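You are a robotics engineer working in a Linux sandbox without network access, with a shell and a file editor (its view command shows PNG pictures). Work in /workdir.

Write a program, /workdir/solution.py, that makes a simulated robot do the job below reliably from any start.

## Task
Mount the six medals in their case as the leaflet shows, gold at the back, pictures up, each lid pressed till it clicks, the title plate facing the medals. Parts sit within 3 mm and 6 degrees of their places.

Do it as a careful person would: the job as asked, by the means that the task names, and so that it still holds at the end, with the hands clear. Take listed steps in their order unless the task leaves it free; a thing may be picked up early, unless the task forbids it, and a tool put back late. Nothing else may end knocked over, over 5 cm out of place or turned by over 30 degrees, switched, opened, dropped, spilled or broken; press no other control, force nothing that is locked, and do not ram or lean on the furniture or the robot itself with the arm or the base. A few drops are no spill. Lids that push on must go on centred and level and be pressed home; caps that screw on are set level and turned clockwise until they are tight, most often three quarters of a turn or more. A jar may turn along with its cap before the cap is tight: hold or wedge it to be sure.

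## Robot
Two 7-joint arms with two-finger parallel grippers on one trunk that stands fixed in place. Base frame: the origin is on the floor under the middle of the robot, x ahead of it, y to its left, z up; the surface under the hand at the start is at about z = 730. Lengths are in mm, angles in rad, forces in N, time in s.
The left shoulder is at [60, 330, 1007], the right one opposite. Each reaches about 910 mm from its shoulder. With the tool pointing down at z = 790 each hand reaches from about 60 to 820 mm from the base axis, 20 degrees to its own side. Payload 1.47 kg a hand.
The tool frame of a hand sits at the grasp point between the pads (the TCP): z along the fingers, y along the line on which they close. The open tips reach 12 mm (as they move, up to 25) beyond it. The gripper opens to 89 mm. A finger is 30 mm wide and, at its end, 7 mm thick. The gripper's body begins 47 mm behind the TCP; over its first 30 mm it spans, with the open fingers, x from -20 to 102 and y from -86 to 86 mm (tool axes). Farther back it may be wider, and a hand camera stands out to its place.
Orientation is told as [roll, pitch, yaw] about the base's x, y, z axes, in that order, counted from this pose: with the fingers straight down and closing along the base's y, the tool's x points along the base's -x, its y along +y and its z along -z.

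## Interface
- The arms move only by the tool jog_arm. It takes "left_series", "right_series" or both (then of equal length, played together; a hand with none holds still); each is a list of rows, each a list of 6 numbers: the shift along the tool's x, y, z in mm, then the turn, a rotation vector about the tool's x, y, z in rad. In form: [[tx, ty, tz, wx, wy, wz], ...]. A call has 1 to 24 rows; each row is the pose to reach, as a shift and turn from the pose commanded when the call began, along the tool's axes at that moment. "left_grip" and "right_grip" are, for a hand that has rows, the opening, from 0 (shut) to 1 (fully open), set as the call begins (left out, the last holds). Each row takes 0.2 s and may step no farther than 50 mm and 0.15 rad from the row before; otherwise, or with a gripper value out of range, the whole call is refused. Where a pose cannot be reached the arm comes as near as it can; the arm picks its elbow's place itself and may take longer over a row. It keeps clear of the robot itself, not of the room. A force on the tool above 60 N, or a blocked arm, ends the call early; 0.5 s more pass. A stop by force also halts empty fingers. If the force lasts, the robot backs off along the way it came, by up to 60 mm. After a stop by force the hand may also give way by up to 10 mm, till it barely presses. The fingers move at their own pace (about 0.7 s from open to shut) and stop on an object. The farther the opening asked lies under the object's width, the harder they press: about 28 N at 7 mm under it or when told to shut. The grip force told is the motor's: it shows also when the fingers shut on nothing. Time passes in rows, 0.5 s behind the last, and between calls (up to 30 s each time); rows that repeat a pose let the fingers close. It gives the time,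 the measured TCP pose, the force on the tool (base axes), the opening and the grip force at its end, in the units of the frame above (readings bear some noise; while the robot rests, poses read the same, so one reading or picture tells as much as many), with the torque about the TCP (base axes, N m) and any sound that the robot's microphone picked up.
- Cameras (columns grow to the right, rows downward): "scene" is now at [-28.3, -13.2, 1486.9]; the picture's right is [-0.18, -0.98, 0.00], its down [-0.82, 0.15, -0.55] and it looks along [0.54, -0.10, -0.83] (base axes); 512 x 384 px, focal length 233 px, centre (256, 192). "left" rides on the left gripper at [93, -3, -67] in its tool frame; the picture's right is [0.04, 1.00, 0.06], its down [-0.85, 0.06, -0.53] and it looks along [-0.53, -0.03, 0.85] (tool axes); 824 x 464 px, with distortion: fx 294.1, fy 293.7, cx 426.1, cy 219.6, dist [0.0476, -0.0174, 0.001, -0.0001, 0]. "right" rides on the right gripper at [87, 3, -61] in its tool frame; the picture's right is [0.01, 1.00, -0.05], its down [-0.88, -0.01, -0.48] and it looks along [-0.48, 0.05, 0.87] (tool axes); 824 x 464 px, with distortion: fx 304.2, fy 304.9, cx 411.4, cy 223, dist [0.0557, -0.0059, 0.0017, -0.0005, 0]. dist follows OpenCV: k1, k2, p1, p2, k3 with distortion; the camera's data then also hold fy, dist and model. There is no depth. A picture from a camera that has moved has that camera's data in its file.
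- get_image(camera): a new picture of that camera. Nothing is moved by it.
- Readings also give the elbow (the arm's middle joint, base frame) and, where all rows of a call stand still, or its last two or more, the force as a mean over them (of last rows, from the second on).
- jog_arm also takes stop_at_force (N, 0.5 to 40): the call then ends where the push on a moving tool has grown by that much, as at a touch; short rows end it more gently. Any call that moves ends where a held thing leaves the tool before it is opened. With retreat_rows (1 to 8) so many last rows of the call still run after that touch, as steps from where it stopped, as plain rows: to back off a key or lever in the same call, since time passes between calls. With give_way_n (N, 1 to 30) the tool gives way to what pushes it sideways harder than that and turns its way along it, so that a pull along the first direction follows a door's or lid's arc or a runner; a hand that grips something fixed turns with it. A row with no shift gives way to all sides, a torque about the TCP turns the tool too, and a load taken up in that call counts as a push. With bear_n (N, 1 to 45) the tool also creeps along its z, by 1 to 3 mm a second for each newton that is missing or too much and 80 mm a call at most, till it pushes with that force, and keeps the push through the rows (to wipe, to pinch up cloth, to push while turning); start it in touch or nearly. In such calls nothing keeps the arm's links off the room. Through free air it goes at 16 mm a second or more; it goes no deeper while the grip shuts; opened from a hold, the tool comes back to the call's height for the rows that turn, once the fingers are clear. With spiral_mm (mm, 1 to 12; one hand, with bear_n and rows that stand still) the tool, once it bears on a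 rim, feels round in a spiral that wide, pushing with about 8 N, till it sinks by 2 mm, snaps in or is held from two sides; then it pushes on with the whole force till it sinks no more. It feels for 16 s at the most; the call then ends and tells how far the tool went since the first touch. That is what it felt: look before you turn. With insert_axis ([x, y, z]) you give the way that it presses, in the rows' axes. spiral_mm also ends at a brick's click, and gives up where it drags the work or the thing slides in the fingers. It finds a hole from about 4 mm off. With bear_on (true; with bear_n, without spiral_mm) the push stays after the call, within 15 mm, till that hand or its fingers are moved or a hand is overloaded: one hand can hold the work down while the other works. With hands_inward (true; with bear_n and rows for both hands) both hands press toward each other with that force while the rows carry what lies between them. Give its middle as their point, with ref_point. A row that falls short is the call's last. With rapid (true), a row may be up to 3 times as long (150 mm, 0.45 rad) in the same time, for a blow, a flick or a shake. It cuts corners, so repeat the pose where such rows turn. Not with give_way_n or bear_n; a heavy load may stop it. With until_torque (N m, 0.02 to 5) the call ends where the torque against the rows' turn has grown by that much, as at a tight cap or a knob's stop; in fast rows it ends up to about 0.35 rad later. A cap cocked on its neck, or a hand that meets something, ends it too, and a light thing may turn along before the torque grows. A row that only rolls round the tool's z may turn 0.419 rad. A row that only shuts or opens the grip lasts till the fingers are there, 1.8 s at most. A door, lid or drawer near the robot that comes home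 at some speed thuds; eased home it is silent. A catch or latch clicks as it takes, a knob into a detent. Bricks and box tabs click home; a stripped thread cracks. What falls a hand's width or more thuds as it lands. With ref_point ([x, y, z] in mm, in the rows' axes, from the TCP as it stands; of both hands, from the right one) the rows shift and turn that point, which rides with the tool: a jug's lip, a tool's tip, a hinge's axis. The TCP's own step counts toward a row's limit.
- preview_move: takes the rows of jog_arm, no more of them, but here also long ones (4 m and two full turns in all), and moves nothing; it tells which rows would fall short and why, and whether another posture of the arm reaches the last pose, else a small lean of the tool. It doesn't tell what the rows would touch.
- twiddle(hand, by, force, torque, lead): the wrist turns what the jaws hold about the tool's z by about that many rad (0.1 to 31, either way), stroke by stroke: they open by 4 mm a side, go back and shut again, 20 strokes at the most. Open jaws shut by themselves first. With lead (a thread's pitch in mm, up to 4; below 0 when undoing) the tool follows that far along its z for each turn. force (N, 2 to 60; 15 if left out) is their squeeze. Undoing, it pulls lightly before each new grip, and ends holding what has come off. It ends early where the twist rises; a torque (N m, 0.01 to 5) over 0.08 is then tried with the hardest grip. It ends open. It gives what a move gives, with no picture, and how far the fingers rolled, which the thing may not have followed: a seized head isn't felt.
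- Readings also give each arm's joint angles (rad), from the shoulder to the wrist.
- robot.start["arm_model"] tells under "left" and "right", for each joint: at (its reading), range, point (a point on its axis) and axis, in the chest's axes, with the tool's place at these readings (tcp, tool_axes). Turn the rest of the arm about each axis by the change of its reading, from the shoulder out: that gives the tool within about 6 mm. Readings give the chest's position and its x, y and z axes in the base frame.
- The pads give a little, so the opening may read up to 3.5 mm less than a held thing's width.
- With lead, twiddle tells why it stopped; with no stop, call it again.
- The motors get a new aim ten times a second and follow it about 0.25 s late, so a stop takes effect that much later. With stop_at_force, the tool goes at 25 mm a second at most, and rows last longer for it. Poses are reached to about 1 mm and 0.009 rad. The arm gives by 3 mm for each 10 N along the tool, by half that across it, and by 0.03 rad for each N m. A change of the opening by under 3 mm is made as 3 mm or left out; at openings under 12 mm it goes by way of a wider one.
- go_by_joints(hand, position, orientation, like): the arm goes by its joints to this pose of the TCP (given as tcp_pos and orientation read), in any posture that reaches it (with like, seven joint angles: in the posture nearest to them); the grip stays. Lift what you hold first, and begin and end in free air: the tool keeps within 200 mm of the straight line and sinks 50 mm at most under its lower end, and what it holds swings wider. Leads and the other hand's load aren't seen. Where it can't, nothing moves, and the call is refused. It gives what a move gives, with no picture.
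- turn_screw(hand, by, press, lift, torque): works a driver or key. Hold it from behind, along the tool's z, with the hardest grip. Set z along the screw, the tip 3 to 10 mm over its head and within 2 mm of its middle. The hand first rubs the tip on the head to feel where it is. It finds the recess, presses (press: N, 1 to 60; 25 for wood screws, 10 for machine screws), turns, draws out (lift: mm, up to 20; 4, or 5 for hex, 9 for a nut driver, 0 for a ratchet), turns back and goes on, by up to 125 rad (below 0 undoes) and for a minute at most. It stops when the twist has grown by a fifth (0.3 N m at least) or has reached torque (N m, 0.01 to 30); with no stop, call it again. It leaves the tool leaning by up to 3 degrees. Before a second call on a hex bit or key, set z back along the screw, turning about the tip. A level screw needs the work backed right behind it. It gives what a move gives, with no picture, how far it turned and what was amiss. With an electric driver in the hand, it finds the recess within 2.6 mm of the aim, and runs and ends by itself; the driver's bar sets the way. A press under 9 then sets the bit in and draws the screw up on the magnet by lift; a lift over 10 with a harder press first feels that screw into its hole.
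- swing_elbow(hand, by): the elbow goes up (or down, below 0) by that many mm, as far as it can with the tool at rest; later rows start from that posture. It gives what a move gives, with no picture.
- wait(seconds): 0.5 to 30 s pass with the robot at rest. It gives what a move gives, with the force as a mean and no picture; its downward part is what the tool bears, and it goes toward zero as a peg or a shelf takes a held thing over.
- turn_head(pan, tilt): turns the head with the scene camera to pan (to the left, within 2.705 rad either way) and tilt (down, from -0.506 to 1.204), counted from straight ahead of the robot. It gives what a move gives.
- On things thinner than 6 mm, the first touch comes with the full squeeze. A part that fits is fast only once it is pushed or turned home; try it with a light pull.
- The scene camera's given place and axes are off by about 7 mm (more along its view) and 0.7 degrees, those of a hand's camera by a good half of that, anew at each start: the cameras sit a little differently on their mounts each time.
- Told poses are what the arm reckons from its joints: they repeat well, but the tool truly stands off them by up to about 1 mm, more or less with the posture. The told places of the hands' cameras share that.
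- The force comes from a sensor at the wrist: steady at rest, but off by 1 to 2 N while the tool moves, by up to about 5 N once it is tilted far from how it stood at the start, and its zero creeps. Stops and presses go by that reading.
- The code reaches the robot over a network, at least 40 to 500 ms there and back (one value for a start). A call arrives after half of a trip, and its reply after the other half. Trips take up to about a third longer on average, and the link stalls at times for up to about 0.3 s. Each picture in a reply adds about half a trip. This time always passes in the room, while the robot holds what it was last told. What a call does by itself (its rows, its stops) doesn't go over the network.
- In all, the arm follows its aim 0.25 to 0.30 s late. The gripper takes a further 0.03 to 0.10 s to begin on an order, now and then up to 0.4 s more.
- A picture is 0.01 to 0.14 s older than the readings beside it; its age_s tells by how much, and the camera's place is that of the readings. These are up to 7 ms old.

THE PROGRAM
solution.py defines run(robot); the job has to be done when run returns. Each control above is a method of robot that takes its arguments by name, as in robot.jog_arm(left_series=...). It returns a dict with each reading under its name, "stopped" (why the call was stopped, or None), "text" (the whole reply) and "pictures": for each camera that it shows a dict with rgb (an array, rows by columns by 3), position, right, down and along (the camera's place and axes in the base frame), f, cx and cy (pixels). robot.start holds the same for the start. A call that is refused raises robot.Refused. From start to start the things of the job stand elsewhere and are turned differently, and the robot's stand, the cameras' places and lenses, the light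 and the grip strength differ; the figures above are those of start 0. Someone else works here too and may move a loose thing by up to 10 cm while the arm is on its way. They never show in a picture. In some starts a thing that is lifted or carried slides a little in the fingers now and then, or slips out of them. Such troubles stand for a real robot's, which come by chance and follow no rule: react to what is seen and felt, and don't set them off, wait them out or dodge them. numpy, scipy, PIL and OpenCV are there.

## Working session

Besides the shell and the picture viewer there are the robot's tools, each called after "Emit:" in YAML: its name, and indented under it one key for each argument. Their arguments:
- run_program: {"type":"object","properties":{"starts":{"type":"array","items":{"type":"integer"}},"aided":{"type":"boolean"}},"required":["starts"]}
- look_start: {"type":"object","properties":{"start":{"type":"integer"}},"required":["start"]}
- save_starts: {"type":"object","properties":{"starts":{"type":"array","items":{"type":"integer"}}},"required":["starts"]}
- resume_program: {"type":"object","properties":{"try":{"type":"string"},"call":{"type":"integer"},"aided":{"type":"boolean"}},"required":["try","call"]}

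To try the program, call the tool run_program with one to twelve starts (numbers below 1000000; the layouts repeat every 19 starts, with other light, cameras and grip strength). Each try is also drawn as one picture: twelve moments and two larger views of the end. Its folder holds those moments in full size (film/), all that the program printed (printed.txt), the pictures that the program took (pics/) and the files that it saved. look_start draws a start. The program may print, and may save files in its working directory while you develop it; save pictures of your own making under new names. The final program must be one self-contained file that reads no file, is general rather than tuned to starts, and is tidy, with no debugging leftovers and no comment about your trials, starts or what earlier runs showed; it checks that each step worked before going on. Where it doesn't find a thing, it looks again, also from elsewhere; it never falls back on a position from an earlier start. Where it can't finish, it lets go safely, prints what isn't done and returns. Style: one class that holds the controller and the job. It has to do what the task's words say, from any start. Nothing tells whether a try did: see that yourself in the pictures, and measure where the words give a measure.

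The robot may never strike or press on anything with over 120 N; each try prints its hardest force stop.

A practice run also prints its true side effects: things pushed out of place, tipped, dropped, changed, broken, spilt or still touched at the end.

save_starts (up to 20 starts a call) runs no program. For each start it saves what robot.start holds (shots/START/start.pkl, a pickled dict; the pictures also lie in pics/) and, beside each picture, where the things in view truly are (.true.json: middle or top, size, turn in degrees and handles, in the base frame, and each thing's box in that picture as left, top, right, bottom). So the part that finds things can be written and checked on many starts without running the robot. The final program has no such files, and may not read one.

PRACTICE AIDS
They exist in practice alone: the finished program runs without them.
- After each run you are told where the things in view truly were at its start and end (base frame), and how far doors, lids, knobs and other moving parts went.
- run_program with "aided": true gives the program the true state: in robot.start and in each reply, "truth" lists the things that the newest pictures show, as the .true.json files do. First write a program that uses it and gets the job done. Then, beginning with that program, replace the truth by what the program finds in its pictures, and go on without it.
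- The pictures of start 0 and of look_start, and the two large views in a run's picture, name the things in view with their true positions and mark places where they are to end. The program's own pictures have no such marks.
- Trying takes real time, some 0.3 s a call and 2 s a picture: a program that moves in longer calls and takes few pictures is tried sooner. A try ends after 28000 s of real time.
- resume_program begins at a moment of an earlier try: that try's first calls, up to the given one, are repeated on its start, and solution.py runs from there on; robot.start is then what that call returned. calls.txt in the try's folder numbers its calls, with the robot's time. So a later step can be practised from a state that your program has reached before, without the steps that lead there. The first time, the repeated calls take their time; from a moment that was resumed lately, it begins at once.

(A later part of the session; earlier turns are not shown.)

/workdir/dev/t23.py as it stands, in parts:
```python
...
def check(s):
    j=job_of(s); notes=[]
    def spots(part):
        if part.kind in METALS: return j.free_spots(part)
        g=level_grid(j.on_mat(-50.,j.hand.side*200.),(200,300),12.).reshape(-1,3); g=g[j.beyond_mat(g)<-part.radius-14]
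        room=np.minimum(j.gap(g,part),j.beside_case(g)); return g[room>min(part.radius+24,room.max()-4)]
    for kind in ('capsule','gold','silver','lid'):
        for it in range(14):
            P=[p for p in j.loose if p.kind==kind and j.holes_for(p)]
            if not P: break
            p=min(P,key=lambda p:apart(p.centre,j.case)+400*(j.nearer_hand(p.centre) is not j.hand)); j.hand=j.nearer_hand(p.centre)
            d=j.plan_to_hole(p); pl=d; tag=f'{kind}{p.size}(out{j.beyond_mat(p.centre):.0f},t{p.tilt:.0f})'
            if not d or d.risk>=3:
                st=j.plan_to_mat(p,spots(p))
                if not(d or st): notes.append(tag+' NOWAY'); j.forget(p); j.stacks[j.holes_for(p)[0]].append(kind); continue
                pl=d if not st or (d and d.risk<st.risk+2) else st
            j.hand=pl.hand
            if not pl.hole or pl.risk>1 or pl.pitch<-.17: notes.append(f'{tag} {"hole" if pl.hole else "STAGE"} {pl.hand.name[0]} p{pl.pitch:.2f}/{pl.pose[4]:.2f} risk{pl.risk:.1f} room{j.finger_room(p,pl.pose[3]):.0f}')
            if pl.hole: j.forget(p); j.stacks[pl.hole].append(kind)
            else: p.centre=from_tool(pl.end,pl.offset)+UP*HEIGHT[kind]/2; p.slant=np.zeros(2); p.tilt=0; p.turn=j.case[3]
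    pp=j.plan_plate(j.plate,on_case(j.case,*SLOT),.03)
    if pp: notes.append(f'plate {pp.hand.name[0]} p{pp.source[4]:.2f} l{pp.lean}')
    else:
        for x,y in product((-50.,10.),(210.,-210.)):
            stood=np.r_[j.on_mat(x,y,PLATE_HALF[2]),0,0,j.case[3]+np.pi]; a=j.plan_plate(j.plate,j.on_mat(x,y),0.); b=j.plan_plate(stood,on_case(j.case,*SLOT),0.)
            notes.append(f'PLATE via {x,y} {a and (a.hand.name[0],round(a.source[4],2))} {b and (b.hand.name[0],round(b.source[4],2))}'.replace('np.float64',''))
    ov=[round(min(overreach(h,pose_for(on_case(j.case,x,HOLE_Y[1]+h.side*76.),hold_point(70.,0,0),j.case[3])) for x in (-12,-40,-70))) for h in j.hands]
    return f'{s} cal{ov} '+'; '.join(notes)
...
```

```bash
cd /workdir/dev && sed -i 's/j.finger_room(p,pl.pose\[3\])/j.finger_room(p,pl.pose)/' t23.py; timeout 550 python3 t23.py 2>&1 | tail -22 | sed -e 's/capsule/c/g; s/ hole / /g; s/silver/s/g; s/gold/g/g' | cut -c1-330
```

```text
0 cal[-158, -325] plate r p0.00 l0.0
1 cal[-203, -227] c0(out16,t18) STAGE l p0.08/-0.23 risk0.6 room57; plate l p0.00 l0.0
2 cal[-298, -178] plate l p0.00 l0.0
3 cal[-212, -203] g0(out-68,t0) STAGE l p0.00/0.00 risk0.0 room16; s2(out-63,t0) STAGE r p0.00/0.00 risk0.0 room7; plate l p0.00 l0.0
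4 cal[-175, -77] lid0(out-157,t0) r p-0.24/-0.24 risk0.0 room37; lid0(out-45,t0) STAGE r p-0.16/-0.16 risk0.0 room48; plate l p0.00 l0.0
5 cal[-177, -209] plate l p0.00 l0.0
6 cal[-158, -159] c0(out17,t16) STAGE l p-0.40/-0.14 risk3.0 room190; plate l p-0.15 l0.0
7 cal[-210, -223] plate l p0.00 l0.0
8 cal[-61, -148] c0(out-43,t0) STAGE l p-0.24/-0.24 risk0.0 room21; c1(out-15,t0) STAGE l p-0.32/-0.32 risk0.0 room114; s2(out-60,t0) STAGE l p0.00/0.00 risk0.4 room4; plate r p-0.30 l0.0
9 cal[-78, -102] c2(out-157,t0) STAGE l p0.00/0.00 risk0.0 room13; c1(out-20,t0) STAGE l p0.00/0.00 risk0.0 room12; g1(out-75,t0) l p-0.24/-0.24 risk0.0 room11; g2(out-66,t0) STAGE l p0.00/0.00 risk0.0 room8; lid1(out-19,t0) STAGE r p-0.40/-0.40 risk1.0 room193; PLATE via (-50.0, 210.0) ('l', (0.0)) ('l', (0.9)); PLATE via (-50.
10 cal[-154, -113] g0(out-72,t0) r p-0.24/-0.24 risk0.0 room14; plate l p-0.15 l0.0
11 cal[-132, -137] c0(out9,t22) STAGE l p0.16/-0.22 risk0.0 room14; plate r p0.45 l0.0
12 cal[-268, -185] plate l p0.00 l0.0
13 cal[-77, -187] c2(out-146,t0) STAGE l p0.00/0.00 risk0.0 room10; c1(out14,t19) STAGE l p-0.48/-0.16 risk2.0 room169; g2(out-60,t0) STAGE l p-0.08/-0.08 risk0.0 room6; plate r p0.00 l0.0
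14 cal[-119, -112] c1(out14,t21) STAGE l p0.08/-0.29 risk0.2 room62; g0(out-68,t0) r p-0.24/-0.24 risk0.0 room17; lid1(out-2,t0) STAGE r p-0.40/-0.40 risk1.0 room201; plate l p-0.30 l0.03
15 cal[-239, -136] c1(out8,t25) STAGE l p-0.08/0.36 risk0.1 room48; g2(out-64,t0) l p-0.24/-0.24 risk0.0 room9; lid0(out-40,t0) r p-0.24/-0.24 risk0.0 room107; plate l p0.00 l0.0
16 cal[-62, -156] c2(out7,t36) STAGE l p-0.16/0.47 risk0.1 room52; s2(out-64,t0) STAGE l p0.00/0.00 risk0.0 room9; plate r p-0.15 l0.0
17 cal[-149, -198] c1(out18,t19) STAGE l p-0.08/0.25 risk0.1 room67; g2(out-64,t0) STAGE l p0.00/0.00 risk0.0 room8; plate r p0.00 l0.0
18 cal[-181, -197] plate r p0.00 l0.0
```

Emit:
run_program:
  starts: [39,41,43,63,45,104,48,52,16,56,40,51]
  aided: true

```text
start 39: the program ran to its end; ended at 1042 s after 540 calls; force stops 0; side effects: none; picture: runs/011_start39/film.png
truly, at the start (base frame, mm): large capsule middle [546.0, 172.0, 748.0], turned -21.0 degrees; large gold medal middle [429.0, -294.0, 752.0], turned -88.0 degrees; large capsule middle [364.0, 247.0, 744.0], turned 159.0 degrees; large silver medal middle [449.0, 270.0, 752.0], turned 87.0 degrees; medium capsule middle [680.0, 236.0, 748.0], turned -62.0 degrees; medium gold medal middle [435.0, -209.0, 752.0], turned -92.0 degrees; medium capsule middle [385.0, 148.0, 748.0], turned 149.0 degrees; medium silver medal middle [453.0, 181.0, 752.0], turned -76.0 degrees; small capsule middle [528.0, 373.0, 748.0], turned 155.0 degrees; small gold medal middle [428.0, -374.0, 752.0], turned 82.0 degrees; small capsule middle [517.0, -392.0, 748.0], turned -46.0 degrees; small silver medal middle [452.0, 348.0, 752.0], turned -90.0 degrees; title plate middle [412.0, -10.0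, 759.0], turned 88.0 degrees; large capsule lid middle [626.0, -251.0, 746.0], turned 97.0 degrees; large capsule lid middle [499.0, -200.0, 746.0], turned -62.0 degrees; medium capsule lid middle [669.0, -335.0, 746.0], turned -178.0 degrees
truly, at the end (base frame, mm): large capsule middle [588.0, 60.0, 761.0], turned -24.0 degrees; large gold medal middle [588.0, 59.0, 763.0], turned -92.0 degrees; large capsule middle [514.0, 63.0, 761.0], turned 154.0 degrees; large silver medal middle [514.0, 62.0, 763.0], turned -93.0 degrees; medium capsule middle [585.0, -20.0, 761.0], turned -75.0 degrees; medium gold medal middle [584.0, -20.0, 763.0], turned -93.0 degrees; medium capsule middle [511.0, -17.0, 761.0], turned 146.0 degrees; medium silver medal middle [511.0, -17.0, 763.0], turned -93.0 degrees; small capsule middle [508.0, -90.0, 761.0], turned 127.0 degrees; small gold medal middle [582.0, -93.0, 763.0], turned -91.0 degrees; small capsule middle [582.0, -93.0, 761.0], turned -20.0 degrees; small silver medal middle [508.0, -90.0, 763.0], turned -93.0 degrees; title plate middle [637.0, -17.0, 778.0], turned -92.0 degrees; large capsule lid middle [514.0, 63.0, 766.0], turned 106.0 degrees; large capsule lid middle [588.0, 60.0, 766.0], turned -62.0 degrees; medium capsule lid middle [511.0, -17.0, 766.0], turned -161.0 degrees
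The medals and the title plate are mounted.
calls 540 sim 1041.7 real 1536 cpu 66 {'get_image': 131.5, 'go_by_joints': 27.7, 'turn_head': 0.9, 'jog_arm': 1241.2}

start 41: the program ran to its end; ended at 1021 s after 526 calls; force stops 0; side effects: none; picture: runs/011_start41/film.png
truly, at the start (base frame, mm): large capsule middle [402.0, 164.0, 738.0], turned 43.0 degrees; large gold medal middle [457.0, 284.0, 742.0], turned -126.0 degrees; large capsule middle [512.0, 386.0, 738.0], turned 178.0 degrees; large silver medal middle [441.0, -244.0, 742.0], turned 124.0 degrees; medium capsule middle [411.0, 356.0, 738.0], turned -58.0 degrees; medium gold medal middle [448.0, -174.0, 742.0], turned 80.0 degrees; medium capsule middle [488.0, -339.0, 738.0], turned -105.0 degrees; medium silver medal middle [453.0, 204.0, 742.0], turned -75.0 degrees; small capsule middle [451.0, -389.0, 738.0], turned 36.0 degrees; small gold medal middle [460.0, 366.0, 742.0], turned -87.0 degrees; small capsule middle [649.0, 396.0, 738.0], turned 38.0 degrees; small silver medal middle [442.0, -330.0, 742.0], turned -65.0 degrees; title plate middle [407.0, 41.0, 748.0], turned 83.0 degrees; large capsule lid middle [635.0, -275.0, 735.0], turned -129.0 degrees; large capsule lid middle [522.0, -182.0, 735.0], turned -81.0 degrees; medium capsule lid middle [636.0, -344.0, 735.0], turned 177.0 degrees
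truly, at the end (base frame, mm): large capsule middle [591.0, 85.0, 750.0], turned 42.0 degrees; large gold medal middle [591.0, 86.0, 752.0], turned -93.0 degrees; large capsule middle [520.0, 88.0, 750.0], turned 150.0 degrees; large silver medal middle [520.0, 89.0, 752.0], turned -93.0 degrees; medium capsule middle [517.0, 11.0, 750.0], turned -82.0 degrees; medium gold medal middle [589.0, 9.0, 752.0], turned -92.0 degrees; medium capsule middle [589.0, 8.0, 750.0], turned -81.0 degrees; medium silver medal middle [517.0, 10.0, 752.0], turned -91.0 degrees; small capsule middle [586.0, -62.0, 750.0], turned 90.0 degrees; small gold medal middle [586.0, -62.0, 752.0], turned -90.0 degrees; small capsule middle [515.0, -60.0, 750.0], turned 10.0 degrees; small silver medal middle [515.0, -60.0, 752.0], turned -90.0 degrees; title plate middle [638.0, 11.0, 766.0], turned -92.0 degrees; large capsule lid middle [520.0, 88.0, 755.0], turned -94.0 degrees; large capsule lid middle [591.0, 85.0, 755.0], turned -81.0 degrees; medium capsule lid middle [517.0, 11.0, 755.0], turned -165.0 degrees
The medals and the title plate are mounted.
calls 526 sim 1021.2 real 1508 cpu 74 {'get_image': 124.0, 'go_by_joints': 24.1, 'turn_head': 0.9, 'jog_arm': 1199.6}

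start 43: the program ran to its end; ended at 1212 s after 653 calls; force stops 0; side effects: none; picture: runs/011_start43/film.png
truly, at the start (base frame, mm): large capsule middle [409.0, 243.0, 740.0], turned 10.0 degrees; large gold medal middle [456.0, -294.0, 745.0], turned -119.0 degrees; large capsule middle [426.0, 356.0, 740.0], turned 172.0 degrees; large silver medal middle [476.0, 251.0, 745.0], turned -97.0 degrees; medium capsule middle [699.0, 124.0, 740.0], turned -16.0 degrees; medium gold medal middle [461.0, -212.0, 745.0], turned 90.0 degrees; medium capsule middle [516.0, -329.0, 740.0], turned 15.0 degrees; medium silver medal middle [477.0, 167.0, 745.0], turned 68.0 degrees; small capsule middle [647.0, 366.0, 740.0], turned -27.0 degrees; small gold medal middle [448.0, -370.0, 745.0], turned -102.0 degrees; small capsule middle [413.0, 136.0, 740.0], turned -95.0 degrees; small silver medal middle [482.0, 328.0, 745.0], turned 116.0 degrees; title plate middle [452.0, -21.0, 751.0], turned 88.0 degrees; large capsule lid middle [703.0, -301.0, 738.0], turned -98.0 degrees; large capsule lid middle [517.0, -211.0, 738.0], turned -57.0 degrees; medium capsule lid middle [579.0, -377.0, 738.0], turned -44.0 degrees
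truly, at the end (base frame, mm): large capsule middle [610.0, 45.0, 753.0], turned 4.0 degrees; large gold medal middle [610.0, 45.0, 755.0], turned -93.0 degrees; large capsule middle [538.0, 49.0, 753.0], turned 144.0 degrees; large silver medal middle [538.0, 48.0, 755.0], turned -91.0 degrees; medium capsule middle [535.0, -29.0, 753.0], turned -18.0 degrees; medium gold medal middle [606.0, -31.0, 755.0], turned -91.0 degrees; medium capsule middle [606.0, -32.0, 753.0], turned 31.0 degrees; medium silver medal middle [534.0, -28.0, 755.0], turned -91.0 degrees; small capsule middle [532.0, -101.0, 753.0], turned -64.0 degrees; small gold medal middle [603.0, -103.0, 755.0], turned -93.0 degrees; small capsule middle [603.0, -103.0, 753.0], turned -98.0 degrees; small silver medal middle [531.0, -101.0, 755.0], turned -89.0 degrees; title plate middle [657.0, -30.0, 769.0], turned -92.0 degrees; large capsule lid middle [538.0, 49.0, 758.0], turned -79.0 degrees; large capsule lid middle [610.0, 45.0, 758.0], turned -56.0 degrees; medium capsule lid middle [535.0, -29.0, 758.0], turned -22.0 degrees
Looking again, because stopped in row 1 (left hand): the held thing left the tool; the commanded pose is now the measured one
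Looking again, because stopped in row 8 (right hand): the held thing left the tool; the commanded pose is now the measured one
Looking again, because the title plate did not go into its slot
The medals and the title plate are mounted.
calls 653 sim 1211.4 real 1803 cpu 76 {'get_image': 151.8, 'go_by_joints': 32.4, 'turn_head': 0.8, 'jog_arm': 1458.2}

start 63: the program ran to its end; ended at 1023 s after 563 calls; force stops 0; side effects: none; picture: runs/011_start63/film.png
truly, at the start (base frame, mm): large capsule middle [437.0, 168.0, 756.0], turned 60.0 degrees; large gold medal middle [510.0, -262.0, 760.0], turned -95.0 degrees; large capsule middle [772.0, 353.0, 751.0], turned 132.0 degrees; large silver medal middle [508.0, 271.0, 760.0], turned -72.0 degrees; medium capsule middle [647.0, 334.0, 756.0], turned 65.0 degrees; medium gold medal middle [500.0, -181.0, 760.0], turned -111.0 degrees; medium capsule middle [438.0, 248.0, 756.0], turned -85.0 degrees; medium silver medal middle [503.0, 192.0, 760.0], turned -114.0 degrees; small capsule middle [557.0, 212.0, 756.0], turned 69.0 degrees; small gold medal middle [502.0, -341.0, 760.0], turned 76.0 degrees; small capsule middle [687.0, -185.0, 756.0], turned 165.0 degrees; small silver medal middle [511.0, 347.0, 760.0], turned 75.0 degrees; title plate middle [462.0, 27.0, 767.0], turned 93.0 degrees; large capsule lid middle [666.0, -252.0, 754.0], turned 170.0 degrees; large capsule lid middle [616.0, -206.0, 754.0], turned 102.0 degrees; medium capsule lid middle [684.0, -330.0, 754.0], turned -165.0 degrees
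truly, at the end (base frame, mm): large capsule middle [644.0, 76.0, 768.0], turned 56.0 degrees; large gold medal middle [644.0, 76.0, 770.0], turned -93.0 degrees; large capsule middle [573.0, 75.0, 768.0], turned -34.0 degrees; large silver medal middle [572.0, 75.0, 770.0], turned -90.0 degrees; medium capsule middle [573.0, -1.0, 768.0], turned 45.0 degrees; medium gold medal middle [643.0, -1.0, 770.0], turned -91.0 degrees; medium capsule middle [643.0, -1.0, 768.0], turned -88.0 degrees; medium silver medal middle [572.0, 0.0, 770.0], turned -90.0 degrees; small capsule middle [572.0, -71.0, 768.0], turned -22.0 degrees; small gold medal middle [643.0, -71.0, 770.0], turned -90.0 degrees; small capsule middle [643.0, -71.0, 768.0], turned 173.0 degrees; small silver medal middle [572.0, -71.0, 770.0], turned -89.0 degrees; title plate middle [693.0, 2.0, 784.0], turned -90.0 degrees; large capsule lid middle [573.0, 75.0, 773.0], turned -175.0 degrees; large capsule lid middle [644.0, 76.0, 773.0], turned 178.0 degrees; medium capsule lid middle [573.0, -1.0, 773.0], turned -146.0 degrees
Looking again, because a part was not where it had been seen
Looking again, because stopped in row 8 (left hand): the held thing left the tool; the commanded pose is now the measured one
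The medals and the title plate are mounted.
calls 563 sim 1023.4 real 1552 cpu 92 {'get_image': 120.3, 'go_by_joints': 28.3, 'turn_head': 0.9, 'jog_arm': 1223.5, 'swing_elbow': 4.9}

start 45: the program ran to its end; ended at 853 s after 485 calls; force stops 0; side effects: none; picture: runs/011_start45/film.png
truly, at the start (base frame, mm): large capsule middle [626.0, -266.0, 751.0], turned 67.0 degrees; large gold medal middle [449.0, 274.0, 755.0], turned -105.0 degrees; large capsule middle [550.0, 219.0, 751.0], turned -29.0 degrees; large silver medal middle [433.0, -285.0, 755.0], turned 91.0 degrees; medium capsule middle [376.0, 162.0, 751.0], turned -111.0 degrees; medium gold medal middle [446.0, 187.0, 755.0], turned 76.0 degrees; medium capsule middle [642.0, -355.0, 751.0], turned -102.0 degrees; medium silver medal middle [432.0, -202.0, 755.0], turned 90.0 degrees; small capsule middle [603.0, 319.0, 751.0], turned 42.0 degrees; small gold medal middle [432.0, -360.0, 755.0], turned -80.0 degrees; small capsule middle [625.0, -184.0, 751.0], turned 115.0 degrees; small silver medal middle [445.0, 356.0, 755.0], turned 89.0 degrees; title plate middle [397.0, 7.0, 762.0], turned 85.0 degrees; large capsule lid middle [644.0, 220.0, 748.0], turned 21.0 degrees; large capsule lid middle [526.0, -176.0, 748.0], turned -64.0 degrees; medium capsule lid middle [550.0, -261.0, 748.0], turned 138.0 degrees
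truly, at the end (base frame, mm): large capsule middle [582.0, 68.0, 763.0], turned 76.0 degrees; large gold medal middle [582.0, 67.0, 766.0], turned -90.0 degrees; large capsule middle [509.0, 70.0, 763.0], turned -36.0 degrees; large silver medal middle [509.0, 71.0, 766.0], turned -91.0 degrees; medium capsule middle [506.0, -9.0, 763.0], turned -113.0 degrees; medium gold medal middle [579.0, -12.0, 766.0], turned -91.0 degrees; medium capsule middle [580.0, -12.0, 763.0], turned -82.0 degrees; medium silver medal middle [505.0, -8.0, 766.0], turned -91.0 degrees; small capsule middle [505.0, -83.0, 763.0], turned 23.0 degrees; small gold medal middle [578.0, -85.0, 766.0], turned -90.0 degrees; small capsule middle [578.0, -85.0, 763.0], turned 118.0 degrees; small silver medal middle [504.0, -83.0, 766.0], turned -91.0 degrees; title plate middle [630.0, -9.0, 780.0], turned -91.0 degrees; large capsule lid middle [582.0, 68.0, 769.0], turned 12.0 degrees; large capsule lid middle [509.0, 70.0, 769.0], turned -18.0 degrees; medium capsule lid middle [506.0, -9.0, 769.0], turned 147.0 degrees
The medals and the title plate are mounted.
calls 485 sim 852.5 real 1267 cpu 66 {'get_image': 101.9, 'go_by_joints': 23.2, 'turn_head': 0.7, 'jog_arm': 986.4}

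start 104: the program ran to its end; ended at 1462 s after 819 calls; force stops 0; side effects: none; picture: runs/011_start104/film.png
truly, at the start (base frame, mm): large capsule middle [774.0, 363.0, 753.0], turned 10.0 degrees; large gold medal middle [545.0, 220.0, 758.0], turned -101.0 degrees; large capsule middle [691.0, -249.0, 753.0], turned -77.0 degrees; large silver medal middle [612.0, -325.0, 758.0], turned 75.0 degrees; medium capsule middle [484.0, 327.0, 753.0], turned -10.0 degrees; medium gold medal middle [561.0, 139.0, 758.0], turned 102.0 degrees; medium capsule middle [489.0, 160.0, 753.0], turned 60.0 degrees; medium silver medal middle [603.0, -240.0, 758.0], turned 110.0 degrees; small capsule middle [756.0, -440.0, 753.0], turned -77.0 degrees; small gold medal middle [535.0, 306.0, 758.0], turned 98.0 degrees; small capsule middle [650.0, 212.0, 753.0], turned -81.0 degrees; small silver medal middle [617.0, -409.0, 758.0], turned 85.0 degrees; title plate middle [564.0, -34.0, 765.0], turned 101.0 degrees; large capsule lid middle [800.0, -321.0, 751.0], turned 164.0 degrees; large capsule lid middle [612.0, 282.0, 751.0], turned 131.0 degrees; medium capsule lid middle [857.0, -375.0, 751.0], turned -9.0 degrees
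truly, at the end (base frame, mm): large capsule middle [715.0, 41.0, 766.0], turned -4.0 degrees; large gold medal middle [715.0, 41.0, 769.0], turned -84.0 degrees; large capsule middle [640.0, 32.0, 766.0], turned -58.0 degrees; large silver medal middle [640.0, 32.0, 769.0], turned -82.0 degrees; medium capsule middle [723.0, -38.0, 766.0], turned -20.0 degrees; medium gold medal middle [723.0, -38.0, 769.0], turned -83.0 degrees; medium capsule middle [650.0, -47.0, 766.0], turned 62.0 degrees; medium silver medal middle [651.0, -48.0, 769.0], turned -80.0 degrees; small capsule middle [732.0, -112.0, 766.0], turned -51.0 degrees; small gold medal middle [732.0, -113.0, 769.0], turned -82.0 degrees; small capsule middle [658.0, -119.0, 766.0], turned -76.0 degrees; small silver medal middle [658.0, -119.0, 769.0], turned -78.0 degrees; title plate middle [671.0, -250.0, 765.0], turned -83.0 degrees; large capsule lid middle [640.0, 32.0, 772.0], turned -171.0 degrees; large capsule lid middle [715.0, 41.0, 772.0], turned 125.0 degrees; medium capsule lid middle [723.0, -38.0, 772.0], turned 8.0 degrees
truly, parts that move: desk right top drawer slides from 0 (shut) to 360 (open) mm: 0 at the start, 0 to 0 on the way, 0 at the end; library seal press lever turns from 0 (shut) to 26 (open) degrees: -0 at the start, -0 to -0 on the way, -0 at the end
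Looking again, because stopped in row 4 (right hand): the held thing left the tool; the commanded pose is now the measured one
Looking again, because a part was no longer where it had been
Looking again, because the title plate was not found
Looking again, because the title plate was not found
Looking again, because the title plate was not found
Looking again, because the title plate was not found
Looking again, because the title plate was no longer where it had been
Looking again, because the title plate was no longer where it had been
Not done: title plate
calls 819 sim 1461.5 real 1983 cpu 115 {'get_image': 169.6, 'go_by_joints': 82.4, 'turn_head': 0.8, 'jog_arm': 1516.1, 'swing_elbow': 6.6}

start 48: the program ran to its end; ended at 933 s after 487 calls; force stops 0; side effects: none; picture: runs/011_start48/film.png
truly, at the start (base frame, mm): large capsule middle [660.0, -133.0, 743.0], turned 59.0 degrees; large gold medal middle [534.0, -216.0, 747.0], turned 68.0 degrees; large capsule middle [471.0, 462.0, 743.0], turned 136.0 degrees; large silver medal middle [536.0, 321.0, 747.0], turned 71.0 degrees; medium capsule middle [574.0, 362.0, 743.0], turned 122.0 degrees; medium gold medal middle [527.0, -137.0, 747.0], turned 94.0 degrees; medium capsule middle [683.0, 395.0, 743.0], turned 24.0 degrees; medium silver medal middle [536.0, 238.0, 747.0], turned 62.0 degrees; small capsule middle [651.0, -341.0, 743.0], turned 36.0 degrees; small gold medal middle [527.0, -293.0, 747.0], turned -95.0 degrees; small capsule middle [478.0, 270.0, 743.0], turned 133.0 degrees; small silver medal middle [534.0, 396.0, 747.0], turned -97.0 degrees; title plate middle [485.0, 76.0, 753.0], turned 72.0 degrees; large capsule lid middle [734.0, -228.0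, 740.0], turned -130.0 degrees; large capsule lid middle [676.0, 270.0, 740.0], turned -91.0 degrees; medium capsule lid middle [775.0, -315.0, 740.0], turned 153.0 degrees
truly, at the end (base frame, mm): large capsule middle [598.0, 125.0, 755.0], turned 59.0 degrees; large gold medal middle [668.0, 126.0, 757.0], turned -91.0 degrees; large capsule middle [667.0, 125.0, 755.0], turned 76.0 degrees; large silver medal middle [598.0, 124.0, 757.0], turned -91.0 degrees; medium capsule middle [667.0, 49.0, 755.0], turned 100.0 degrees; medium gold medal middle [667.0, 49.0, 757.0], turned -89.0 degrees; medium capsule middle [596.0, 49.0, 755.0], turned -2.0 degrees; medium silver medal middle [596.0, 49.0, 757.0], turned -90.0 degrees; small capsule middle [597.0, -22.0, 755.0], turned 79.0 degrees; small gold medal middle [667.0, -22.0, 757.0], turned -88.0 degrees; small capsule middle [667.0, -22.0, 755.0], turned 123.0 degrees; small silver medal middle [597.0, -22.0, 757.0], turned -90.0 degrees; title plate middle [717.0, 52.0, 771.0], turned -90.0 degrees; large capsule lid middle [598.0, 125.0, 760.0], turned -120.0 degrees; large capsule lid middle [667.0, 125.0, 760.0], turned -104.0 degrees; medium capsule lid middle [667.0, 49.0, 760.0], turned 175.0 degrees
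The medals and the title plate are mounted.
calls 487 sim 932.5 real 1327 cpu 68 {'get_image': 111.8, 'go_by_joints': 30.8, 'turn_head': 1.0, 'jog_arm': 1032.6, 'swing_elbow': 2.4}

start 52: the program ran to its end; ended at 899 s after 530 calls; force stops 0; side effects: none; picture: runs/011_start52/film.png
truly, at the start (base frame, mm): large capsule middle [591.0, 338.0, 756.0], turned 101.0 degrees; large gold medal middle [583.0, -284.0, 761.0], turned -85.0 degrees; large capsule middle [783.0, -293.0, 756.0], turned 92.0 degrees; large silver medal middle [524.0, 261.0, 761.0], turned 68.0 degrees; medium capsule middle [453.0, 301.0, 756.0], turned -51.0 degrees; medium gold medal middle [573.0, -199.0, 761.0], turned -87.0 degrees; medium capsule middle [447.0, 172.0, 752.0], turned -74.0 degrees; medium silver medal middle [532.0, 177.0, 761.0], turned -97.0 degrees; small capsule middle [719.0, -368.0, 756.0], turned -120.0 degrees; small gold medal middle [596.0, -369.0, 761.0], turned 81.0 degrees; small capsule middle [749.0, 390.0, 756.0], turned -77.0 degrees; small silver medal middle [508.0, 341.0, 761.0], turned 116.0 degrees; title plate middle [511.0, -29.0, 767.0], turned 106.0 degrees; large capsule lid middle [601.0, 224.0, 754.0], turned 87.0 degrees; large capsule lid middle [682.0, -215.0, 754.0], turned 171.0 degrees; medium capsule lid middle [845.0, -341.0, 754.0], turned 34.0 degrees
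truly, at the end (base frame, mm): large capsule middle [684.0, 79.0, 769.0], turned 89.0 degrees; large gold medal middle [684.0, 79.0, 771.0], turned -84.0 degrees; large capsule middle [612.0, 70.0, 769.0], turned 116.0 degrees; large silver medal middle [612.0, 70.0, 771.0], turned -83.0 degrees; medium capsule middle [694.0, 1.0, 769.0], turned -53.0 degrees; medium gold medal middle [693.0, 0.0, 771.0], turned -83.0 degrees; medium capsule middle [623.0, -7.0, 769.0], turned -71.0 degrees; medium silver medal middle [622.0, -8.0, 771.0], turned -83.0 degrees; small capsule middle [703.0, -71.0, 769.0], turned -101.0 degrees; small gold medal middle [703.0, -71.0, 771.0], turned -83.0 degrees; small capsule middle [630.0, -81.0, 769.0], turned -102.0 degrees; small silver medal middle [630.0, -81.0, 771.0], turned -83.0 degrees; title plate middle [745.0, 11.0, 786.0], turned -83.0 degrees; large capsule lid middle [684.0, 79.0, 774.0], turned 86.0 degrees; large capsule lid middle [612.0, 70.0, 774.0], turned -164.0 degrees; medium capsule lid middle [694.0, 1.0, 774.0], turned 56.0 degrees
The medals and the title plate are mounted.
calls 530 sim 898.7 real 1325 cpu 57 {'get_image': 114.2, 'go_by_joints': 25.0, 'turn_head': 0.8, 'jog_arm': 1067.8, 'swing_elbow': 1.2}

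start 16: the program ran to its end; ended at 991 s after 558 calls; force stops 0; side effects: none; picture: runs/011_start16/film.png
truly, at the start (base frame, mm): large capsule middle [629.0, -269.0, 744.0], turned 175.0 degrees; large gold medal middle [568.0, 166.0, 748.0], turned -109.0 degrees; large capsule middle [628.0, 142.0, 744.0], turned 84.0 degrees; large silver medal middle [545.0, -365.0, 748.0], turned 70.0 degrees; medium capsule middle [747.0, 158.0, 744.0], turned 161.0 degrees; medium gold medal middle [561.0, 92.0, 748.0], turned 100.0 degrees; medium capsule middle [657.0, -366.0, 744.0], turned -16.0 degrees; medium silver medal middle [543.0, -284.0, 748.0], turned 112.0 degrees; small capsule middle [495.0, 251.0, 742.0], turned 73.0 degrees; small gold medal middle [540.0, -441.0, 748.0], turned 93.0 degrees; small capsule middle [495.0, 89.0, 744.0], turned 135.0 degrees; small silver medal middle [568.0, 242.0, 748.0], turned -109.0 degrees; title plate middle [527.0, -96.0, 754.0], turned 88.0 degrees; large capsule lid middle [725.0, -377.0, 742.0], turned 107.0 degrees; large capsule lid middle [730.0, 59.0, 742.0], turned -172.0 degrees; medium capsule lid middle [700.0, -468.0, 742.0], turned -97.0 degrees
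truly, at the end (base frame, mm): large capsule middle [694.0, -30.0, 756.0], turned -166.0 degrees; large gold medal middle [694.0, -31.0, 758.0], turned -96.0 degrees; large capsule middle [624.0, -27.0, 756.0], turned 80.0 degrees; large silver medal middle [624.0, -27.0, 758.0], turned -93.0 degrees; medium capsule middle [621.0, -103.0, 756.0], turned 154.0 degrees; medium gold medal middle [691.0, -105.0, 758.0], turned -89.0 degrees; medium capsule middle [691.0, -106.0, 756.0], turned 6.0 degrees; medium silver medal middle [621.0, -103.0, 758.0], turned -91.0 degrees; small capsule middle [688.0, -176.0, 756.0], turned 39.0 degrees; small gold medal middle [688.0, -175.0, 758.0], turned -94.0 degrees; small capsule middle [618.0, -173.0, 756.0], turned 137.0 degrees; small silver medal middle [618.0, -173.0, 758.0], turned -89.0 degrees; title plate middle [741.0, -103.0, 772.0], turned -92.0 degrees; large capsule lid middle [694.0, -30.0, 761.0], turned 128.0 degrees; large capsule lid middle [624.0, -27.0, 761.0], turned 157.0 degrees; medium capsule lid middle [691.0, -106.0, 761.0], turned -67.0 degrees
Looking again, because a part was not where it had been seen
The medals and the title plate are mounted.
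calls 558 sim 991.1 real 1488 cpu 76 {'get_image': 107.7, 'go_by_joints': 38.0, 'turn_head': 0.9, 'jog_arm': 1169.3, 'swing_elbow': 1.2}

start 56: the program ran to its end; ended at 980 s after 494 calls; force stops 0; side effects: none; picture: runs/011_start56/film.png
truly, at the start (base frame, mm): large capsule middle [630.0, 170.0, 746.0], turned -53.0 degrees; large gold medal middle [475.0, -281.0, 750.0], turned -62.0 degrees; large capsule middle [655.0, -239.0, 746.0], turned -127.0 degrees; large silver medal middle [470.0, 256.0, 750.0], turned -89.0 degrees; medium capsule middle [702.0, -366.0, 746.0], turned 43.0 degrees; medium gold medal middle [474.0, -199.0, 750.0], turned -106.0 degrees; medium capsule middle [707.0, 355.0, 746.0], turned 87.0 degrees; medium silver medal middle [466.0, 172.0, 750.0], turned -92.0 degrees; small capsule middle [378.0, 374.0, 734.0], turned 53.0 degrees; small gold medal middle [474.0, 331.0, 750.0], turned -107.0 degrees; small capsule middle [667.0, -180.0, 746.0], turned -169.0 degrees; small silver medal middle [468.0, -360.0, 750.0], turned -110.0 degrees; title plate middle [442.0, -15.0, 756.0], turned 90.0 degrees; large capsule lid middle [411.0, 134.0, 744.0], turned 142.0 degrees; large capsule lid middle [527.0, -233.0, 744.0], turned 103.0 degrees; medium capsule lid middle [701.0, 285.0, 744.0], turned 91.0 degrees
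truly, at the end (base frame, mm): large capsule middle [537.0, 59.0, 758.0], turned -56.0 degrees; large gold medal middle [610.0, 59.0, 760.0], turned -91.0 degrees; large capsule middle [609.0, 59.0, 758.0], turned -119.0 degrees; large silver medal middle [537.0, 59.0, 760.0], turned -92.0 degrees; medium capsule middle [608.0, -18.0, 758.0], turned 69.0 degrees; medium gold medal middle [608.0, -18.0, 760.0], turned -89.0 degrees; medium capsule middle [537.0, -18.0, 758.0], turned 58.0 degrees; medium silver medal middle [537.0, -18.0, 760.0], turned -92.0 degrees; small capsule middle [538.0, -90.0, 758.0], turned -117.0 degrees; small gold medal middle [609.0, -89.0, 760.0], turned -89.0 degrees; small capsule middle [609.0, -89.0, 758.0], turned -103.0 degrees; small silver medal middle [538.0, -90.0, 760.0], turned -90.0 degrees; title plate middle [659.0, -14.0, 774.0], turned -90.0 degrees; large capsule lid middle [609.0, 59.0, 763.0], turned 144.0 degrees; large capsule lid middle [537.0, 59.0, 763.0], turned 110.0 degrees; medium capsule lid middle [608.0, -18.0, 763.0], turned 67.0 degrees
The medals and the title plate are mounted.
calls 494 sim 980.1 real 1446 cpu 72 {'get_image': 122.1, 'go_by_joints': 22.0, 'turn_head': 1.0, 'jog_arm': 1153.4}

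start 40: the program ran to its end; ended at 935 s after 513 calls; force stops 0; side effects: none; picture: runs/011_start40/film.png
truly, at the start (base frame, mm): large capsule middle [518.0, 301.0, 744.0], turned 46.0 degrees; large gold medal middle [386.0, 371.0, 749.0], turned -75.0 degrees; large capsule middle [628.0, 333.0, 744.0], turned 50.0 degrees; large silver medal middle [420.0, -161.0, 749.0], turned 59.0 degrees; medium capsule middle [616.0, 523.0, 744.0], turned -179.0 degrees; medium gold medal middle [393.0, 284.0, 749.0], turned -114.0 degrees; medium capsule middle [322.0, 438.0, 744.0], turned -176.0 degrees; medium silver medal middle [422.0, -84.0, 749.0], turned 71.0 degrees; small capsule middle [509.0, -290.0, 744.0], turned -108.0 degrees; small gold medal middle [377.0, 445.0, 749.0], turned 97.0 degrees; small capsule middle [646.0, -97.0, 744.0], turned -5.0 degrees; small silver medal middle [433.0, -239.0, 749.0], turned -93.0 degrees; title plate middle [377.0, 101.0, 755.0], turned 94.0 degrees; large capsule lid middle [611.0, -175.0, 742.0], turned -5.0 degrees; large capsule lid middle [483.0, -64.0, 742.0], turned -21.0 degrees; medium capsule lid middle [617.0, -240.0, 742.0], turned -127.0 degrees
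truly, at the end (base frame, mm): large capsule middle [535.0, 186.0, 756.0], turned 36.0 degrees; large gold medal middle [535.0, 186.0, 759.0], turned -89.0 degrees; large capsule middle [463.0, 180.0, 756.0], turned 21.0 degrees; large silver medal middle [463.0, 180.0, 759.0], turned -86.0 degrees; medium capsule middle [470.0, 104.0, 756.0], turned 150.0 degrees; medium gold medal middle [540.0, 110.0, 759.0], turned -85.0 degrees; medium capsule middle [539.0, 110.0, 756.0], turned 148.0 degrees; medium silver medal middle [470.0, 104.0, 759.0], turned -85.0 degrees; small capsule middle [475.0, 33.0, 756.0], turned -58.0 degrees; small gold medal middle [544.0, 39.0, 759.0], turned -85.0 degrees; small capsule middle [545.0, 39.0, 756.0], turned -5.0 degrees; small silver medal middle [475.0, 33.0, 759.0], turned -84.0 degrees; title plate middle [589.0, 116.0, 773.0], turned -86.0 degrees; large capsule lid middle [463.0, 180.0, 762.0], turned 39.0 degrees; large capsule lid middle [535.0, 186.0, 762.0], turned -21.0 degrees; medium capsule lid middle [470.0, 104.0, 762.0], turned -112.0 degrees
Looking again, because the fingers did not come down beside a part
Looking again, because a part was not where it had been seen
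The medals and the title plate are mounted.
calls 513 sim 935.4 real 1337 cpu 80 {'get_image': 120.2, 'go_by_joints': 23.4, 'turn_head': 0.9, 'jog_arm': 1044.5}

start 51: the program ran to its end; ended at 974 s after 551 calls; force stops 0; side effects: none; picture: runs/011_start51/film.png
truly, at the start (base frame, mm): large capsule middle [689.0, -389.0, 744.0], turned 76.0 degrees; large gold medal middle [518.0, -382.0, 748.0], turned -84.0 degrees; large capsule middle [466.0, 117.0, 744.0], turned -136.0 degrees; large silver medal middle [536.0, 150.0, 748.0], turned -82.0 degrees; medium capsule middle [717.0, -463.0, 744.0], turned 30.0 degrees; medium gold medal middle [525.0, 74.0, 748.0], turned -85.0 degrees; medium capsule middle [798.0, 229.0, 739.0], turned -92.0 degrees; medium silver medal middle [521.0, -302.0, 748.0], turned -92.0 degrees; small capsule middle [636.0, 143.0, 744.0], turned -61.0 degrees; small gold medal middle [536.0, 236.0, 748.0], turned 83.0 degrees; small capsule middle [572.0, -509.0, 744.0], turned -172.0 degrees; small silver medal middle [514.0, -464.0, 748.0], turned -101.0 degrees; title plate middle [470.0, -124.0, 754.0], turned 102.0 degrees; large capsule lid middle [613.0, -304.0, 741.0], turned 38.0 degrees; large capsule lid middle [646.0, 68.0, 741.0], turned 81.0 degrees; medium capsule lid middle [593.0, -383.0, 741.0], turned 145.0 degrees
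truly, at the end (base frame, mm): large capsule middle [663.0, -46.0, 756.0], turned 100.0 degrees; large gold medal middle [663.0, -46.0, 758.0], turned -89.0 degrees; large capsule middle [592.0, -44.0, 756.0], turned -138.0 degrees; large silver medal middle [592.0, -45.0, 758.0], turned -92.0 degrees; medium capsule middle [660.0, -123.0, 756.0], turned 56.0 degrees; medium gold medal middle [661.0, -123.0, 758.0], turned -93.0 degrees; medium capsule middle [589.0, -121.0, 756.0], turned -103.0 degrees; medium silver medal middle [589.0, -121.0, 758.0], turned -95.0 degrees; small capsule middle [586.0, -193.0, 756.0], turned -61.0 degrees; small gold medal middle [658.0, -195.0, 758.0], turned -92.0 degrees; small capsule middle [658.0, -196.0, 756.0], turned -144.0 degrees; small silver medal middle [586.0, -193.0, 758.0], turned -89.0 degrees; title plate middle [711.0, -122.0, 772.0], turned -92.0 degrees; large capsule lid middle [592.0, -44.0, 761.0], turned 47.0 degrees; large capsule lid middle [663.0, -46.0, 761.0], turned 81.0 degrees; medium capsule lid middle [660.0, -123.0, 761.0], turned 168.0 degrees
Looking again, because a part was not where it had been seen
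The medals and the title plate are mounted.
calls 551 sim 974.3 real 1435 cpu 70 {'get_image': 125.2, 'go_by_joints': 33.2, 'turn_head': 0.9, 'jog_arm': 1137.3, 'swing_elbow': 1.3}
```

```bash
cd /workdir/dev; grep -E "plate|TROUBLE|letter|parked" ../runs/011_start104/log.txt | awk '$1>560' | grep -v "plate end" | cut -c1-200 | head -70
```

```text
 606   parked left [-2.025, 0.874, 2.281, 2.225, -0.621, 1.576, -2.072]
 612    plate search (0.42 [560.59 -36.68 765.01 0.000 0.000 0.140])
 612 plate [561.85 -34.50 765.00 0.000 -0.003 0.142] 0.42
 614   parked right [-2.032, 0.869, 2.283, 2.225, -0.614, 1.573, -2.075]
 620    plate search (0.30 [553.68 -36.96 765.01 0.000 0.000 -0.140])
 620 plate [554.18 -27.79 764.96 0.000 -0.003 -0.143] 0.44
 622   parked left [-2.025, 0.874, 2.283, 2.225, -0.623, 1.578, -2.072]
 628    plate search (0.57 [556.15 -47.03 765.01 0.000 0.000 0.000])
 628 plate [557.25 -43.42 764.99 0.000 0.002 0.018] 0.26
 628 TROUBLE the title plate was not found 
 633   parked right [-2.028, 0.871, 2.283, 2.224, -0.616, 1.574, -2.073]
 643    plate search (0.50 [565.09 -33.68 768.86 0.000 0.000 0.209])
 643 plate [564.70 -33.80 768.86 0.000 -0.001 0.207] 0.46
 645   parked right [-2.028, 0.871, 2.283, 2.225, -0.618, 1.574, -2.075]
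 651    plate search (0.39 [552.18 -35.46 768.86 0.000 0.000 -0.105])
 651 plate [550.03 -44.88 768.89 0.000 -0.001 -0.154] 0.46
 653   parked left [-2.028, 0.873, 2.283, 2.225, -0.621, 1.578, -2.07]
 659    plate search (0.41 [572.65 -68.03 768.86 0.000 0.000 0.035])
 659 plate [573.77 -73.91 768.92 0.000 0.000 0.064] 0.30
 659 TROUBLE the title plate was not found 
 664   parked right [-2.032, 0.876, 2.285, 2.227, -0.618, 1.573, -2.068]
 674    plate search (0.42 [563.59 -33.68 768.80 0.000 0.000 0.209])
 674 plate [564.91 -33.84 768.75 0.000 0.002 0.210] 0.54
 676   parked right [-2.028, 0.871, 2.281, 2.224, -0.616, 1.574, -2.073]
 682    plate search (0.36 [553.68 -33.96 768.80 0.000 0.000 -0.140])
 682 plate [553.86 -29.03 768.83 0.000 0.002 -0.130] 0.49
 684   parked left [-2.026, 0.876, 2.283, 2.229, -0.621, 1.574, -2.072]
 690    plate search (0.41 [572.65 -68.03 768.80 0.000 0.000 0.035])
 690 plate [573.97 -78.19 768.83 0.000 -0.003 0.122] 0.39
 690 TROUBLE the title plate was not found 
 695   parked right [-2.028, 0.869, 2.281, 2.224, -0.616, 1.576, -2.075]
 705    plate search (0.46 [565.09 -32.18 769.53 0.000 0.000 0.209])
 705 plate [564.34 -33.53 769.49 0.000 -0.001 0.203] 0.45
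 707   parked right [-2.03, 0.873, 2.285, 2.225, -0.618, 1.573, -2.075]
 713    plate search (0.41 [553.68 -29.46 769.53 0.000 0.000 -0.070])
 713 plate [552.21 -33.81 769.53 0.000 0.000 -0.078] 0.50
 715   parked left [-2.025, 0.878, 2.281, 2.225, -0.621, 1.578, -2.072]
 721    plate search (0.51 [559.15 -75.53 769.53 0.000 0.000 0.140])
 721 plate [558.60 -65.95 769.54 0.000 0.001 0.136] 0.16
 721 TROUBLE the title plate was not found 
 726   parked right [-2.03, 0.871, 2.285, 2.227, -0.62, 1.571, -2.07]
 736    plate search (0.68 [566.59 -33.68 768.81 0.000 0.000 0.209])
 736 plate [565.74 -33.67 768.79 0.000 -0.001 0.196] 0.64
 740    lettering [11.11 2.13]
 742 pick plate right [565.74 -33.67 792.26 -1.374 0.000 0.000] [670.69 -251.74 792.28 -4.594 0.000 0.000] 0.00 [-1.41 1.45 0.00]
 745       TRUE title plate [565.0, -34.0, 783.0] 101.00 0
 746       TRUE title plate [670.0, -250.0, 809.0] -84.00 0
 747       TRUE title plate [670.0, -250.0, 790.0] -83.00 0
 748       TRUE title plate [670.0, -250.0, 768.0] -83.00 0
 749       TRUE title plate [671.0, -250.0, 765.0] -83.00 0
 758    plate search (0.68 [672.19 -250.24 768.81 0.000 0.000 0.140])
 758 plate [671.20 -250.37 768.79 0.000 0.002 0.113] 0.63
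 762    lettering [1.26 8.06]
 764   parked right [-2.028, 0.874, 2.283, 2.225, -0.618, 1.576, -2.075]
 767 pick plate left [669.64 -236.60 795.00 1.684 0.900 0.000] [772.84 -13.81 822.87 1.689 0.900 -0.000] 0.00 None
 767 TROUBLE the title plate was no longer where it had been 
 772   parked left [-2.025, 0.878, 2.285, 2.229, -0.623, 1.578, -2.07]
 778   parked left [-2.032, 0.871, 2.285, 2.227, -0.62, 1.573, -2.075]
 784    plate search (0.42 [672.70 -242.87 765.94 0.000 0.000 0.175])
 784 plate [672.15 -249.47 765.88 0.000 -0.004 0.120] 0.50
 790    plate search (0.30 None)
 792   parked right [-2.026, 0.871, 2.283, 2.224, -0.616, 1.574, -2.072]
 798    plate search (0.39 [544.68 -30.96 765.94 0.000 0.000 -0.035])
 798 plate [544.59 -30.41 765.93 0.000 -0.001 -0.031] 0.45
 800   parked left [-2.026, 0.873, 2.281, 2.224, -0.618, 1.576, -2.073]
 806    plate search (0.68 [673.15 -251.03 765.94 0.000 0.000 0.140])
 806 plate [671.61 -250.13 765.96 0.000 0.000 0.119] 0.63
 810    lettering [1.26 14.29]
 812   parked right [-2.028, 0.873, 2.285, 2.225, -0.62, 1.576, -2.073]
 815 pick plate left [669.97 -236.38 792.17 1.689 0.900 0.000] [772.00 -14.58 822.87 1.683 0.900 0.000] 0.00 None
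```

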